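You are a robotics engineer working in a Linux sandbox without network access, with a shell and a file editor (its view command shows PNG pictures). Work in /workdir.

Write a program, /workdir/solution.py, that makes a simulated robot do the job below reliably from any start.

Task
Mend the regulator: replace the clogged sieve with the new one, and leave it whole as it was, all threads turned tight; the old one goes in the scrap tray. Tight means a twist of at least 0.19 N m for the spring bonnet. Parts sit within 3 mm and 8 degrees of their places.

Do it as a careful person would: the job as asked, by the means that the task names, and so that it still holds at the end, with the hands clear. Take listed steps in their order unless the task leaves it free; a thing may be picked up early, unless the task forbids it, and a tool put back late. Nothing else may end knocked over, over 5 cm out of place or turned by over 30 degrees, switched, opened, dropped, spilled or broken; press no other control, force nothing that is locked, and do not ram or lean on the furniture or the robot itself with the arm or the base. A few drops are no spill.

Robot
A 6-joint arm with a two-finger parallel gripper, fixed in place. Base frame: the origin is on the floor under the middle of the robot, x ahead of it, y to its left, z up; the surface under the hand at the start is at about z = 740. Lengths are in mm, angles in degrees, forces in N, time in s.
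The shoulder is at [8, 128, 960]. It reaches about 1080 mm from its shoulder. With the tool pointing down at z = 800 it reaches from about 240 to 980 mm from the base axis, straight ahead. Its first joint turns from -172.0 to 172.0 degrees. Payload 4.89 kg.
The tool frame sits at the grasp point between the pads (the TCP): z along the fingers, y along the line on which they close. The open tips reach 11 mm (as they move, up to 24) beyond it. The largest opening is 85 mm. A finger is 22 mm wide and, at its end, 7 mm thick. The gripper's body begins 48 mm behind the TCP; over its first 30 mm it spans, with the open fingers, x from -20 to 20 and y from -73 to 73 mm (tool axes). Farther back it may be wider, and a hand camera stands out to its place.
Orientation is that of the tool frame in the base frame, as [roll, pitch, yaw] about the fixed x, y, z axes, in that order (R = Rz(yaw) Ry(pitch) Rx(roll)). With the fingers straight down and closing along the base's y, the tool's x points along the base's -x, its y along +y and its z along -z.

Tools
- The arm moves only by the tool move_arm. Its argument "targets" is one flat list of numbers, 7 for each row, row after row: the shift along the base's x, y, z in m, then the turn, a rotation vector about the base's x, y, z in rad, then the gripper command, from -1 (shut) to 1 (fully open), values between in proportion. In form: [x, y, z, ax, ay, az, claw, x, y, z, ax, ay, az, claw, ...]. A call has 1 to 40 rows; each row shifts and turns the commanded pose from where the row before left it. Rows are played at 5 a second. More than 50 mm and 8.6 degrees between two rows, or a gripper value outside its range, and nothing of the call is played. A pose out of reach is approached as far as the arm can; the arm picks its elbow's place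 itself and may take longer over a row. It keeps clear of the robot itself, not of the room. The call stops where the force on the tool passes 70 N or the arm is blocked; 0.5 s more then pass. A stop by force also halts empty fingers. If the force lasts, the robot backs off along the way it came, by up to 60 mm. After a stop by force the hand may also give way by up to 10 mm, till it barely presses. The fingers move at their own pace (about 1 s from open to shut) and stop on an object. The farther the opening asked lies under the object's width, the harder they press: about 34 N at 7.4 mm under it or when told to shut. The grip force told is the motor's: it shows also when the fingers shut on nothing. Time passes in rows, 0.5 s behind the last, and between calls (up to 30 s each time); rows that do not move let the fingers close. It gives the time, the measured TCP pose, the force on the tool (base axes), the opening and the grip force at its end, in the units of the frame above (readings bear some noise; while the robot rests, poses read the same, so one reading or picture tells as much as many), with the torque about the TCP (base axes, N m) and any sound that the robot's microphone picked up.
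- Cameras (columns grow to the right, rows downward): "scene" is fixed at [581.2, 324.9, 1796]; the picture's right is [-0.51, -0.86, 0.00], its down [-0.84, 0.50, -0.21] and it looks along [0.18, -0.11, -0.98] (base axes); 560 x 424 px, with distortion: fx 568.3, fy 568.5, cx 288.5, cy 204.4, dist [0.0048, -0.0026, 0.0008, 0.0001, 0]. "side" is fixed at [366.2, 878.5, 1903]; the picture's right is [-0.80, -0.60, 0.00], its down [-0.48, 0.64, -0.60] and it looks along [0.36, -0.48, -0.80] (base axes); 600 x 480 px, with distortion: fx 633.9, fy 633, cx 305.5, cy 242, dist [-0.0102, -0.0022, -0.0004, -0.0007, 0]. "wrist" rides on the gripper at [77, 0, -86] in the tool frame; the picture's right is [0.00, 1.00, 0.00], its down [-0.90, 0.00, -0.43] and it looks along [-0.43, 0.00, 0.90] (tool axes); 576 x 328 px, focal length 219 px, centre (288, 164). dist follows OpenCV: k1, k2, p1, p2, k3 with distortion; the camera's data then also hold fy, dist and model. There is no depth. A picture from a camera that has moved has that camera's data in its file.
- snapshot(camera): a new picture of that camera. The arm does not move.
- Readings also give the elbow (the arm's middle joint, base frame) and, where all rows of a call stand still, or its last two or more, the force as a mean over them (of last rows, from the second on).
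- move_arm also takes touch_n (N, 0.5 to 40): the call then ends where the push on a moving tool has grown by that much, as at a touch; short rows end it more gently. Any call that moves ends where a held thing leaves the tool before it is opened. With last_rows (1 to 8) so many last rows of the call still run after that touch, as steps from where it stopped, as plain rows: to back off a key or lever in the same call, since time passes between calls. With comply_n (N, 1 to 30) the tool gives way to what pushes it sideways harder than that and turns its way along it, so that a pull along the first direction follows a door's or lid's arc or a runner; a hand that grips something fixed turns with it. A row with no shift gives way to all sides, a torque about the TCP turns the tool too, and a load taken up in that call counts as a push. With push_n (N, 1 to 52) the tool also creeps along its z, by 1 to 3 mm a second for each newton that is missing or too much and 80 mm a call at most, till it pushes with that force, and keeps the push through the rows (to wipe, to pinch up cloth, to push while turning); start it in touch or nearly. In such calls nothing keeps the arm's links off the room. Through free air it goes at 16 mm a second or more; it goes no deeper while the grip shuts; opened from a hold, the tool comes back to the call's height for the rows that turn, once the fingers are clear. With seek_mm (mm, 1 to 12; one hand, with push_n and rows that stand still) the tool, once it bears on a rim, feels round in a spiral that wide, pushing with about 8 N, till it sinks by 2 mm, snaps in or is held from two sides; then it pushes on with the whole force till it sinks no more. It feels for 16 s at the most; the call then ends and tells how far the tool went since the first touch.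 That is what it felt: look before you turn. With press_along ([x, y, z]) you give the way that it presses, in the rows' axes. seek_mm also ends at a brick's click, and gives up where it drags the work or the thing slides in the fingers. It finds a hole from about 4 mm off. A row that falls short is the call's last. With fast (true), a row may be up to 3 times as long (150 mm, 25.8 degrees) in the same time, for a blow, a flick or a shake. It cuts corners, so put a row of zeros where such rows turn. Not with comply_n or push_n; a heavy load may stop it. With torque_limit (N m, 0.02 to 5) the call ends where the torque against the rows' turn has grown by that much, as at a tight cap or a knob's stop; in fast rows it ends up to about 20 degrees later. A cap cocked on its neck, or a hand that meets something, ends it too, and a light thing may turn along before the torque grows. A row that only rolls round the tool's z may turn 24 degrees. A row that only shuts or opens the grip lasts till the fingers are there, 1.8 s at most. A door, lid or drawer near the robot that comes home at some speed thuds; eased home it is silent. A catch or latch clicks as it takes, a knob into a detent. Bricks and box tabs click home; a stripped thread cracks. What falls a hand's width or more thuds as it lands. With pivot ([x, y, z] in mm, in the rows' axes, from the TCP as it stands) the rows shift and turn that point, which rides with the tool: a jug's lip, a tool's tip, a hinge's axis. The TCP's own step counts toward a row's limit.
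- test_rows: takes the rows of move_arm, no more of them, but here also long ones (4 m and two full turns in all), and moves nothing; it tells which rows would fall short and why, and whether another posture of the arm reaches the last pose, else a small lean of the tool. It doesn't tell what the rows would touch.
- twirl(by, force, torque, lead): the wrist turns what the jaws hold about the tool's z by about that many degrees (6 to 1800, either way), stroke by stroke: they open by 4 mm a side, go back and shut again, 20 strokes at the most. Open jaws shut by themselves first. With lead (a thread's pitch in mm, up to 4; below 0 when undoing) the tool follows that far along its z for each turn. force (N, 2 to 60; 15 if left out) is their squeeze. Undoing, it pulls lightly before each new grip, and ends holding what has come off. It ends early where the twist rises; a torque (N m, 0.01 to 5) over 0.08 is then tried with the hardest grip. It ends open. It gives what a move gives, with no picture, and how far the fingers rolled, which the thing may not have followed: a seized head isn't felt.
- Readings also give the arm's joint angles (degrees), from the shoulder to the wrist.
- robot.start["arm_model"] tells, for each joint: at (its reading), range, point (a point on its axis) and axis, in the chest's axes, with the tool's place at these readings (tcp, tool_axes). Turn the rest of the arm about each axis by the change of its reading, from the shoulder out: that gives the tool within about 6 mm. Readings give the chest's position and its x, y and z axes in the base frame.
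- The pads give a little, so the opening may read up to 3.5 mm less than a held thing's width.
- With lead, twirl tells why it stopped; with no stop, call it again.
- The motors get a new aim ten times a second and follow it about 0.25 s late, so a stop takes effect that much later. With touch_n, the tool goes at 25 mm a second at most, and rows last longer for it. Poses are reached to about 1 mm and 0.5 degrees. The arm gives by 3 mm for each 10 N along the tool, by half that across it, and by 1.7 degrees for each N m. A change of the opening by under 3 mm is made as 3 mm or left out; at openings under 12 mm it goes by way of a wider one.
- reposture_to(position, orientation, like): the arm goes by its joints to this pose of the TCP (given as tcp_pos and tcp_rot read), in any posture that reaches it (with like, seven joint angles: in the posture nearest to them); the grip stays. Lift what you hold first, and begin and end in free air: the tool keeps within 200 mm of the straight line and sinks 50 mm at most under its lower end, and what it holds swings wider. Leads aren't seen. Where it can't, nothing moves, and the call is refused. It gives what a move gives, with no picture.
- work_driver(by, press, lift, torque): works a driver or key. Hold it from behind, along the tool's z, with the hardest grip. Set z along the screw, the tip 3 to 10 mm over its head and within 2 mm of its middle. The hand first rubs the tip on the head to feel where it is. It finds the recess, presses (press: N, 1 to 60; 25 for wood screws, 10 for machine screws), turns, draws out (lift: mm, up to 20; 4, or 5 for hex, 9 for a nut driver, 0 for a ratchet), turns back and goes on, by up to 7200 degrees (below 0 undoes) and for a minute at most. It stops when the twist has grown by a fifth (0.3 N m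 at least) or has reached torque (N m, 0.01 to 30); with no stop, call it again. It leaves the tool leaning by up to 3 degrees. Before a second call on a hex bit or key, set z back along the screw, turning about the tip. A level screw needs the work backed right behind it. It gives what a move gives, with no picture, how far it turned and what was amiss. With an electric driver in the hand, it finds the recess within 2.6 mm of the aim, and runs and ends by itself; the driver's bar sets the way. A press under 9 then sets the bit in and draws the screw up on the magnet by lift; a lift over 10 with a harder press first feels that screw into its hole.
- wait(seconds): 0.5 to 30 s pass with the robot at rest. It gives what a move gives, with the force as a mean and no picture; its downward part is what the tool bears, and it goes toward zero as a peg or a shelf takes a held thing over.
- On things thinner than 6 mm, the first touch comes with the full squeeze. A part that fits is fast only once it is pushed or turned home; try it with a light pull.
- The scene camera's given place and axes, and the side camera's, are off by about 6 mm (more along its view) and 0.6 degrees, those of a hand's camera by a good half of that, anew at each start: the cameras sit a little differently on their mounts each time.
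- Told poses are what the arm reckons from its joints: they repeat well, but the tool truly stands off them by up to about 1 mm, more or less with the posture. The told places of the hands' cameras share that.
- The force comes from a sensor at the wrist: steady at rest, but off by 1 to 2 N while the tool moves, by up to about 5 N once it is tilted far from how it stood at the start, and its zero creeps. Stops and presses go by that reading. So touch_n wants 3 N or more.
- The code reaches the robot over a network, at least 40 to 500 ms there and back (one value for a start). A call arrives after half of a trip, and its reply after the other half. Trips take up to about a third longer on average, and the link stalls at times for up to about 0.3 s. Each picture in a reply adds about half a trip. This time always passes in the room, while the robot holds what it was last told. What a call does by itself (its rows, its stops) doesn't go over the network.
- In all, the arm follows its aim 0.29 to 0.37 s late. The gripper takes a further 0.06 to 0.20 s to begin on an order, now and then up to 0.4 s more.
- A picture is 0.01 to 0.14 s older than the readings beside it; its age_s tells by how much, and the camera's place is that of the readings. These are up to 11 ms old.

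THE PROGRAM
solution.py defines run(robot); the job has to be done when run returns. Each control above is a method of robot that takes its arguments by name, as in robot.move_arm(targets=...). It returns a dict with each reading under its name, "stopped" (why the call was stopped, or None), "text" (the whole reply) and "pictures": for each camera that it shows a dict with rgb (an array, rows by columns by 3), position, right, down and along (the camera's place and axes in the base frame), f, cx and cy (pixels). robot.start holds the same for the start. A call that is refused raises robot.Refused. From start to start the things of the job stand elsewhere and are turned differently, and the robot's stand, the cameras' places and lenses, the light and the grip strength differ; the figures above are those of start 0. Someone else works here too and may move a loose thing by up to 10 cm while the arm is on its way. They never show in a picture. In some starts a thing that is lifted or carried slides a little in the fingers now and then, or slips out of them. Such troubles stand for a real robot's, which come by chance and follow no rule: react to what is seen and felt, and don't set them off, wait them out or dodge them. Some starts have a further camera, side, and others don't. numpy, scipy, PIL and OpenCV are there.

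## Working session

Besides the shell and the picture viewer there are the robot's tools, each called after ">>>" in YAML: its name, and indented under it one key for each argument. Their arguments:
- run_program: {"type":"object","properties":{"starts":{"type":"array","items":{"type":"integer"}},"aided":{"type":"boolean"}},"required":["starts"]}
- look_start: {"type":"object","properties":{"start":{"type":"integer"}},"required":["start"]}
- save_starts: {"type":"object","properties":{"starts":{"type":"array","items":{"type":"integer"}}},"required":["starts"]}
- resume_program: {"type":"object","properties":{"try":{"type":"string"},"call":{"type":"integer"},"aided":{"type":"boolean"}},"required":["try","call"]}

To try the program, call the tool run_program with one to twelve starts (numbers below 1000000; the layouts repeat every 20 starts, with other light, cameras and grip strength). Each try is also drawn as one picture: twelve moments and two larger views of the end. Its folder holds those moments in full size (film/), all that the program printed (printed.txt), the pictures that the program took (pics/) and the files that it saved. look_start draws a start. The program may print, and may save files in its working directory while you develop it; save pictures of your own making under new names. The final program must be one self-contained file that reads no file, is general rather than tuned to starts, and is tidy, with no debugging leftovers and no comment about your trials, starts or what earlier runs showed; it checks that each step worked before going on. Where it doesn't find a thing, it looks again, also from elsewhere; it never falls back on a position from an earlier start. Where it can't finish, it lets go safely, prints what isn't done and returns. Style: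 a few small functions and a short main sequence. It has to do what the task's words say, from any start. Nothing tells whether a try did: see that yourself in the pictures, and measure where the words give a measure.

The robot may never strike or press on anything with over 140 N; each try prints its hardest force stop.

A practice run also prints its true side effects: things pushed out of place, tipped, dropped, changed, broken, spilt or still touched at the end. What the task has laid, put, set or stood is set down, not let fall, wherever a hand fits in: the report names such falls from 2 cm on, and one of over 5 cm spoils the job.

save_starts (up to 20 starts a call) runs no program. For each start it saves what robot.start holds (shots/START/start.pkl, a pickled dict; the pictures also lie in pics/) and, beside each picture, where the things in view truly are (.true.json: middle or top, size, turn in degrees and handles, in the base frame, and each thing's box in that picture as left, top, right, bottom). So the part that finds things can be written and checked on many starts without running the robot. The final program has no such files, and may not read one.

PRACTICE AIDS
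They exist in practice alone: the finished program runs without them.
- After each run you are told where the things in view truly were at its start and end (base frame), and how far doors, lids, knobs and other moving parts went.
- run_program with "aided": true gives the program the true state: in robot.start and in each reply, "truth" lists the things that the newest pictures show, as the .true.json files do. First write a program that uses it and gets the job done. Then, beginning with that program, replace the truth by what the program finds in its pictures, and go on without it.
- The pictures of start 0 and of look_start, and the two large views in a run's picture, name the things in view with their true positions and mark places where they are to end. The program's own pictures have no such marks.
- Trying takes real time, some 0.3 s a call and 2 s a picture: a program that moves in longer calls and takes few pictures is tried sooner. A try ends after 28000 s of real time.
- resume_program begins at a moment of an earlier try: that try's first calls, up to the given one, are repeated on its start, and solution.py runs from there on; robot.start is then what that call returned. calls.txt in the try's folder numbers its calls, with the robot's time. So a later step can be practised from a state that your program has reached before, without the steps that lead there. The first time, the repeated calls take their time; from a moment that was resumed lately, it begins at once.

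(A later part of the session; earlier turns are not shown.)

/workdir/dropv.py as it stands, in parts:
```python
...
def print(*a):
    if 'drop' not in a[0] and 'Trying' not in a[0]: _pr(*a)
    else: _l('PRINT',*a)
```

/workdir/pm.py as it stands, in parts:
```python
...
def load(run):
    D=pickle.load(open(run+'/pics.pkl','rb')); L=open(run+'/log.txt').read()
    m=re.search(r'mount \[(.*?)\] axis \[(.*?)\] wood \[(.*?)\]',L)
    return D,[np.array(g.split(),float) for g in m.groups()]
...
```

>>> run_program:
  starts: [45612,45613,45614,45615,45616,45617,45618,45619,45625,45626,45628,45629]

```text
start 45612: the program ran to its end; ended at 491 s after 233 calls; force stops 0; side effects: none; picture: runs/059_start45612/film.png
truly, at the start (base frame, mm): new sieve middle [527.0, 650.0, 762.0], turned 115.0 degrees; spring bonnet middle [680.0, 590.0, 865.0], turned -90.0 degrees; scrap top [650.0, 310.0, 744.0], turned -90.0 degrees
truly, at the end (base frame, mm): new sieve middle [680.0, 590.0, 814.0], turned 113.0 degrees; spring bonnet middle [680.0, 590.0, 865.0], turned -90.0 degrees; clogged sieve middle [650.0, 310.0, 766.0], turned -90.0 degrees; scrap top [650.0, 310.0, 744.0], turned -90.0 degrees; scrap tray middle [650.0, 310.0, 755.0], turned -90.0 degrees; regulator leaflet middle [986.0, 552.0, 873.0], turned -70.0 degrees; yellow parts bin middle [970.0, 110.0, 770.0], turned -90.0 degrees
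The regulator is mended.

start 45613: the program ran to its end; ended at 582 s after 259 calls; force stops 0; side effects: none; picture: runs/059_start45613/film.png
truly, at the start (base frame, mm): new sieve middle [660.0, 617.0, 762.0], turned 104.0 degrees; spring bonnet middle [730.0, 440.0, 865.0], turned -90.0 degrees; scrap top [700.0, 160.0, 744.0], turned -90.0 degrees
truly, at the end (base frame, mm): new sieve middle [730.0, 440.0, 814.0], turned 105.0 degrees; spring bonnet middle [730.0, 440.0, 865.0], turned -102.0 degrees; clogged sieve middle [700.0, 160.0, 766.0], turned -90.0 degrees; scrap top [700.0, 160.0, 744.0], turned -90.0 degrees; scrap tray middle [700.0, 160.0, 755.0], turned -90.0 degrees; yellow parts bin middle [1020.0, -40.0, 770.0], turned -90.0 degrees; regulator leaflet middle [951.0, 537.0, 873.0], turned -101.0 degrees
Trying again: the fingers missed the new sieve.
The regulator is mended.

start 45614: the program ran to its end; ended at 532 s after 246 calls; force stops 0; side effects: none; picture: runs/059_start45614/film.png
truly, at the start (base frame, mm): new sieve middle [698.0, 546.0, 762.0], turned -50.0 degrees; spring bonnet middle [680.0, 390.0, 865.0], turned -90.0 degrees; scrap top [650.0, 110.0, 744.0], turned -90.0 degrees; scrap tray middle [650.0, 110.0, 755.0], turned -90.0 degrees
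truly, at the end (base frame, mm): new sieve middle [680.0, 390.0, 814.0], turned -42.0 degrees; spring bonnet middle [680.0, 390.0, 865.0], turned -99.0 degrees; clogged sieve middle [650.0, 109.0, 766.0], turned -90.0 degrees; scrap top [650.0, 110.0, 744.0], turned -90.0 degrees; scrap tray middle [650.0, 110.0, 755.0], turned -90.0 degrees; regulator leaflet middle [928.0, 373.0, 873.0], turned -92.0 degrees; yellow parts bin middle [970.0, -90.0, 770.0], turned -90.0 degrees
The regulator is mended.

start 45615: the program ran to its end; ended at 568 s after 260 calls; force stops 0; side effects: none; picture: runs/059_start45615/film.png
truly, at the start (base frame, mm): new sieve middle [789.0, 584.0, 762.0], turned -143.0 degrees; spring bonnet middle [680.0, 440.0, 865.0], turned -90.0 degrees; scrap top [650.0, 160.0, 744.0], turned -90.0 degrees; scrap tray middle [650.0, 160.0, 755.0], turned -90.0 degrees
truly, at the end (base frame, mm): new sieve middle [680.0, 441.0, 814.0], turned 133.0 degrees; spring bonnet middle [680.0, 440.0, 865.0], turned -90.0 degrees; clogged sieve middle [651.0, 160.0, 766.0], turned -90.0 degrees; scrap top [650.0, 160.0, 744.0], turned -90.0 degrees; scrap tray middle [650.0, 160.0, 755.0], turned -90.0 degrees; yellow parts bin middle [970.0, -40.0, 770.0], turned -90.0 degrees
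The regulator is mended.

start 45616: the program ran to its end; ended at 505 s after 245 calls; force stops 0; side effects: none; picture: runs/059_start45616/film.png
truly, at the start (base frame, mm): new sieve middle [573.0, 682.0, 762.0], turned -119.0 degrees; spring bonnet middle [680.0, 440.0, 865.0], turned -90.0 degrees; scrap top [650.0, 160.0, 744.0], turned -90.0 degrees
truly, at the end (base frame, mm): new sieve middle [680.0, 440.0, 814.0], turned -121.0 degrees; spring bonnet middle [680.0, 440.0, 865.0], turned -88.0 degrees; clogged sieve middle [651.0, 162.0, 766.0], turned -90.0 degrees; scrap top [650.0, 160.0, 744.0], turned -90.0 degrees; scrap tray middle [650.0, 160.0, 755.0], turned -90.0 degrees; yellow parts bin middle [970.0, -40.0, 770.0], turned -90.0 degrees; regulator leaflet middle [1036.0, 415.0, 873.0], turned -94.0 degrees
The regulator is mended.

start 45617: the program ran to its end; ended at 502 s after 248 calls; force stops 0; side effects: none; picture: runs/059_start45617/film.png
truly, at the start (base frame, mm): new sieve middle [766.0, 533.0, 762.0], turned -83.0 degrees; spring bonnet middle [730.0, 340.0, 865.0], turned -90.0 degrees; scrap top [700.0, 60.0, 744.0], turned -90.0 degrees
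truly, at the end (base frame, mm): new sieve middle [730.0, 340.0, 814.0], turned 164.0 degrees; spring bonnet middle [730.0, 340.0, 865.0], turned -88.0 degrees; clogged sieve middle [700.0, 60.0, 766.0], turned -90.0 degrees; scrap top [700.0, 60.0, 744.0], turned -90.0 degrees; scrap tray middle [700.0, 60.0, 755.0], turned -90.0 degrees; yellow parts bin middle [1020.0, -140.0, 770.0], turned -90.0 degrees
The regulator is mended.

start 45618: the program ran to its end; ended at 471 s after 233 calls; force stops 0; side effects: none; picture: runs/059_start45618/film.png
truly, at the start (base frame, mm): new sieve middle [751.0, 296.0, 762.0], turned 139.0 degrees; spring bonnet middle [680.0, 190.0, 865.0], turned -90.0 degrees; scrap top [650.0, -90.0, 744.0], turned -90.0 degrees
truly, at the end (base frame, mm): new sieve middle [680.0, 190.0, 814.0], turned 136.0 degrees; spring bonnet middle [680.0, 190.0, 865.0], turned -88.0 degrees; clogged sieve middle [650.0, -88.0, 766.0], turned -90.0 degrees; scrap top [650.0, -90.0, 744.0], turned -90.0 degrees; scrap tray middle [650.0, -90.0, 755.0], turned -90.0 degrees; regulator leaflet middle [963.0, 163.0, 873.0], turned -70.0 degrees; yellow parts bin middle [970.0, -290.0, 770.0], turned -90.0 degrees
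The regulator is mended.

start 45619: the program ran to its end; ended at 491 s after 248 calls; force stops 0; side effects: none; picture: runs/059_start45619/film.png
truly, at the start (base frame, mm): new sieve middle [442.0, 423.0, 762.0], turned -116.0 degrees; spring bonnet middle [680.0, 390.0, 865.0], turned -90.0 degrees; scrap top [650.0, 110.0, 744.0], turned -90.0 degrees
truly, at the end (base frame, mm): new sieve middle [680.0, 390.0, 814.0], turned -115.0 degrees; spring bonnet middle [680.0, 390.0, 865.0], turned -89.0 degrees; clogged sieve middle [651.0, 112.0, 766.0], turned -90.0 degrees; scrap top [650.0, 110.0, 744.0], turned -90.0 degrees; scrap tray middle [650.0, 110.0, 755.0], turned -90.0 degrees; regulator leaflet middle [945.0, 394.0, 873.0], turned -76.0 degrees; yellow parts bin middle [970.0, -90.0, 770.0], turned -90.0 degrees
The regulator is mended.

start 45625: the program ran to its end; ended at 569 s after 253 calls; force stops 0; side effects: none; picture: runs/059_start45625/film.png
truly, at the start (base frame, mm): new sieve middle [712.0, 624.0, 762.0], turned 141.0 degrees; spring bonnet middle [730.0, 390.0, 865.0], turned -90.0 degrees; scrap top [700.0, 110.0, 744.0], turned -90.0 degrees; scrap tray middle [700.0, 110.0, 755.0], turned -90.0 degrees
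truly, at the end (base frame, mm): new sieve middle [731.0, 390.0, 814.0], turned 24.0 degrees; spring bonnet middle [730.0, 390.0, 865.0], turned -88.0 degrees; clogged sieve middle [700.0, 109.0, 766.0], turned -90.0 degrees; scrap top [700.0, 110.0, 744.0], turned -90.0 degrees; scrap tray middle [700.0, 110.0, 755.0], turned -90.0 degrees; regulator leaflet middle [971.0, 370.0, 873.0], turned -73.0 degrees; yellow parts bin middle [1020.0, -90.0, 770.0], turned -90.0 degrees
The regulator is mended.

start 45626: the program ran to its end; ended at 622 s after 267 calls; force stops 0; side effects: none; picture: runs/059_start45626/film.png
truly, at the start (base frame, mm): new sieve middle [483.0, 246.0, 762.0], turned -130.0 degrees; spring bonnet middle [680.0, 290.0, 865.0], turned -90.0 degrees; scrap top [650.0, 10.0, 744.0], turned -90.0 degrees
truly, at the end (base frame, mm): new sieve middle [680.0, 290.0, 814.0], turned -129.0 degrees; spring bonnet middle [680.0, 290.0, 865.0], turned -89.0 degrees; clogged sieve middle [650.0, 12.0, 766.0], turned -90.0 degrees; scrap top [650.0, 10.0, 744.0], turned -90.0 degrees; scrap tray middle [650.0, 10.0, 755.0], turned -90.0 degrees; yellow parts bin middle [970.0, -190.0, 770.0], turned -90.0 degrees; regulator leaflet middle [909.0, 362.0, 873.0], turned -82.0 degrees
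Trying again: the new sieve is no longer where it was.
The regulator is mended.

start 45628: the program ran to its end; ended at 515 s after 250 calls; force stops 0; side effects: none; picture: runs/059_start45628/film.png
truly, at the start (base frame, mm): new sieve middle [573.0, 696.0, 762.0], turned 85.0 degrees; spring bonnet middle [780.0, 340.0, 865.0], turned -90.0 degrees; scrap top [750.0, 60.0, 744.0], turned -90.0 degrees
truly, at the end (base frame, mm): new sieve middle [780.0, 340.0, 814.0], turned -45.0 degrees; spring bonnet middle [780.0, 340.0, 865.0], turned -90.0 degrees; clogged sieve middle [750.0, 59.0, 766.0], turned -90.0 degrees; scrap top [750.0, 60.0, 744.0], turned -90.0 degrees; scrap tray middle [750.0, 60.0, 755.0], turned -90.0 degrees; regulator leaflet middle [1023.0, 337.0, 873.0], turned -77.0 degrees; yellow parts bin middle [1070.0, -140.0, 770.0], turned -90.0 degrees
The regulator is mended.

start 45629: the program ran to its end; ended at 575 s after 244 calls; force stops 0; side effects: none; picture: runs/059_start45629/film.png
truly, at the start (base frame, mm): new sieve middle [605.0, 608.0, 762.0], turned -44.0 degrees; spring bonnet middle [680.0, 390.0, 865.0], turned -90.0 degrees; scrap top [650.0, 110.0, 744.0], turned -90.0 degrees; scrap tray middle [650.0, 110.0, 755.0], turned -90.0 degrees
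truly, at the end (base frame, mm): new sieve middle [680.0, 390.0, 814.0], turned -44.0 degrees; spring bonnet middle [680.0, 390.0, 865.0], turned -89.0 degrees; clogged sieve middle [650.0, 109.0, 766.0], turned -90.0 degrees; scrap top [650.0, 110.0, 744.0], turned -90.0 degrees; scrap tray middle [650.0, 110.0, 755.0], turned -90.0 degrees; regulator leaflet middle [911.0, 401.0, 873.0], turned -78.0 degrees; yellow parts bin middle [970.0, -90.0, 770.0], turned -90.0 degrees
The regulator is mended.
```

```bash
cd /workdir && cat > miss.py <<'EOF'
import glob, json, sys, numpy as np, cv2
rows=[]
for run in sys.argv[1:]:
    fs=sorted(glob.glob(f'runs/{run}/pics/*_wrist.png'))
    pos=[np.array(json.load(open(f[:-4]+'.json'))['position']) for f in fs]
    low=[i for i,p in enumerate(pos) if p[2]<885 and p[1]>pos[8][1]+100]
    print(run,[(fs[i][-13:-10],pos[i].round().tolist()) for i in low])
    i=low[0]
    ims=[cv2.putText(cv2.resize(cv2.imread(fs[j]),(432,246)),f'{run[-5:]} #{fs[j][-13:-10]}',(4,16),0,0.5,(255,0,255),2) for j in (i-1,i,i+1)]
    rows.append(np.hstack(ims))
cv2.imwrite('miss_view.png',np.vstack(rows))
EOF
python3 miss.py 058_start45608 059_start45613; cmp solution.py core.py && cmp solution.py runs/059_start45629/solution.py && echo "solution.py is the tested file"; cat runs/0{49,50,51,57,58,59}_*/printed.txt | sort | uniq -c | sort -rn | cut -c1-130
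```

```text
058_start45608 [('139', [554.0, 456.0, 877.0]), ('241', [554.0, 454.0, 876.0])]
059_start45613 [('200', [528.0, 598.0, 876.0])]
solution.py is the tested file
     71 The regulator is mended.
      7 Trying again: the new sieve is no longer where it was.
      2 Trying again: the fingers missed the new sieve.
      2 Trying again: the bonnet is no longer where it was.
      2 Trying again: stopped in row 7: the held thing left the tool; the commanded pose is now the measured one.
      2 Could not lift out the valve: the valve is not to be seen.
      1 Trying again: stopped in row 9: the held thing left the tool; the commanded pose is now the measured one.
      1 Not done: lift out the valve, scrap the clogged sieve, put in the new sieve, put back the valve, screw the bonnet on tight
```

View /workdir/miss_view.png

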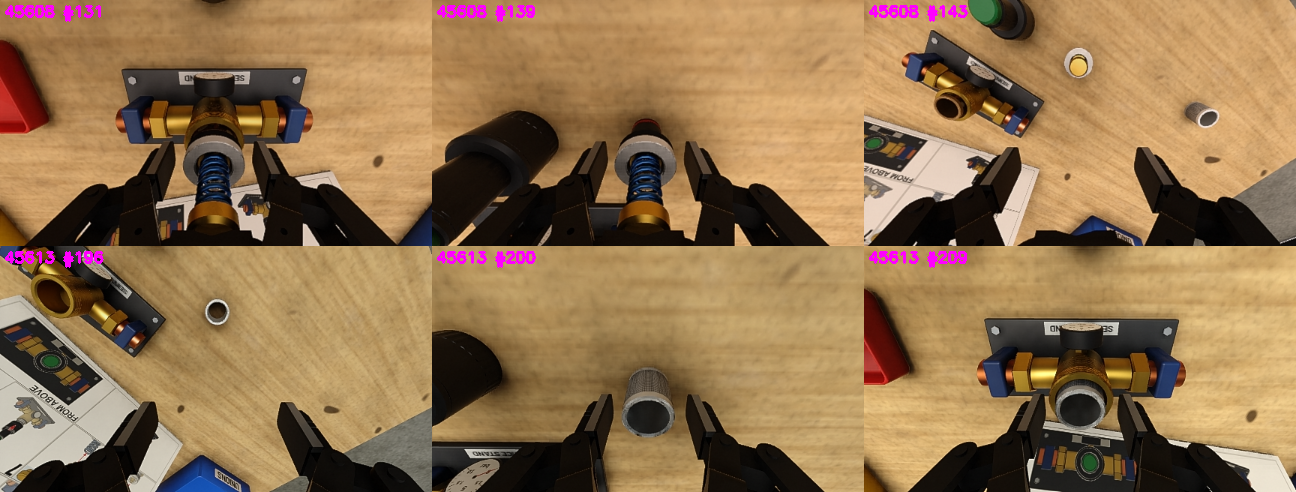

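```bash
cd /workdir && cat > miss.py <<'EOF'
import glob, json, numpy as np, cv2
rows=[]
for run,lo,hi in (('058_start45608',165,222),('059_start45613',165,200)):
    fs=[f for f in sorted(glob.glob(f'runs/{run}/pics/*_wrist.png')) if lo<=int(f[-13:-10])<=hi]
    ims=[]
    for f in fs[:12]:
        p=np.round(json.load(open(f[:-4]+'.json'))['position']).astype(int).tolist()
        ims.append(cv2.putText(cv2.resize(cv2.imread(f),(324,184)),f'{run[-5:]} #{f[-13:-10]} {p}',(3,14),0,0.42,(255,0,255),1))
    ims+=[np.zeros_like(ims[0])]*(-len(ims)%4)
    rows+=[np.hstack(ims[k:k+4]) for k in range(0,len(ims),4)]
cv2.imwrite('miss_view2.png',np.vstack(rows))
EOF
python3 miss.py
```

```text
(no output)
```

View /workdir/miss_view2.png

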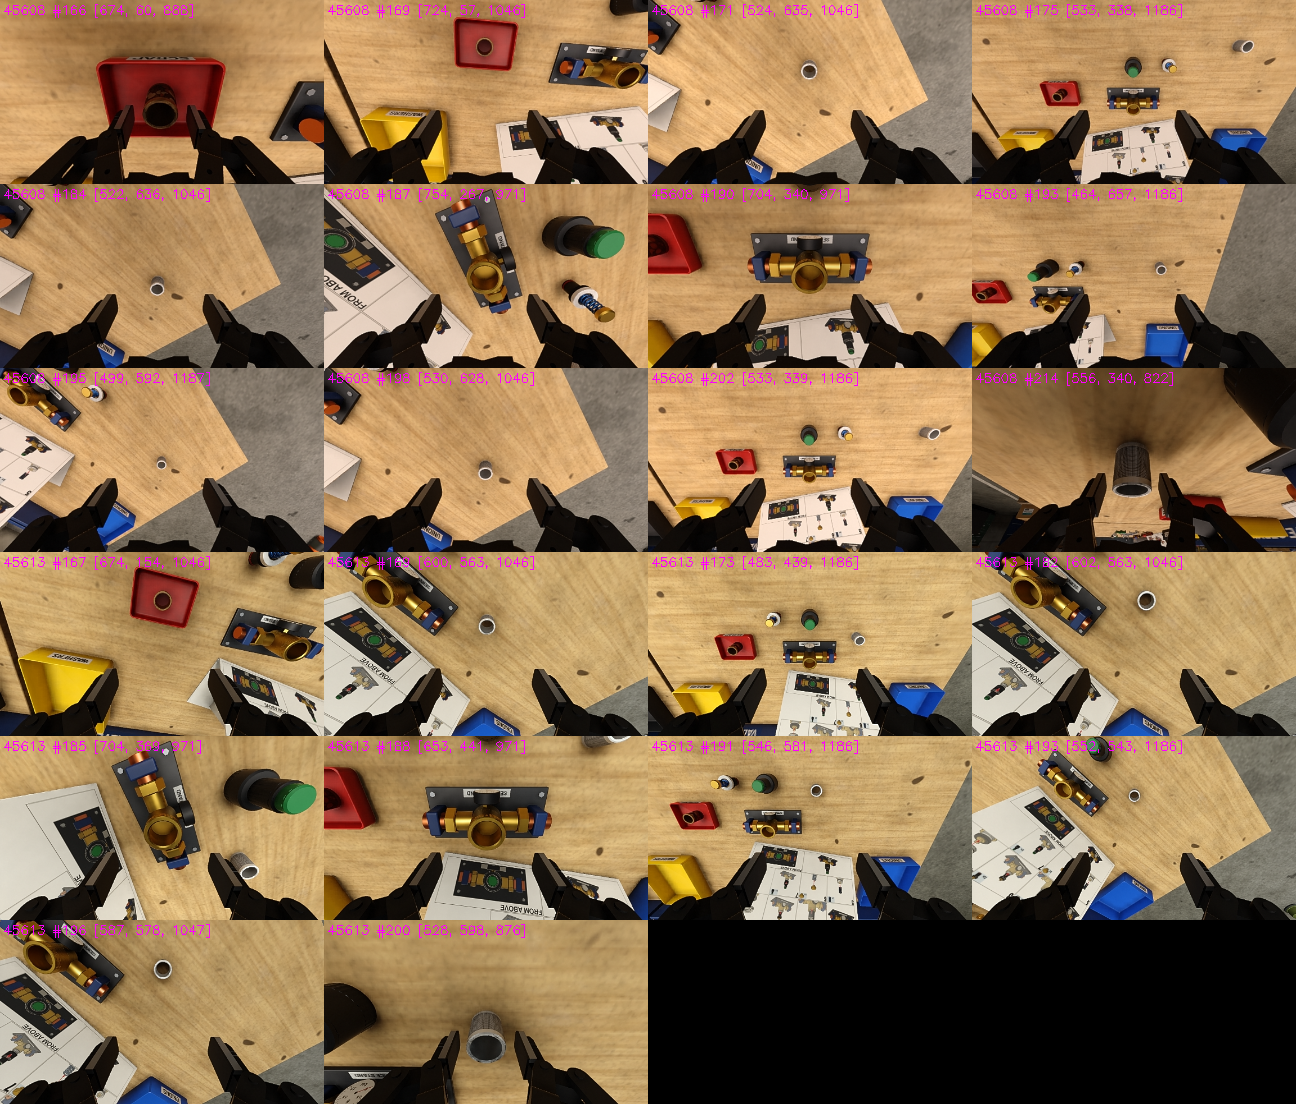

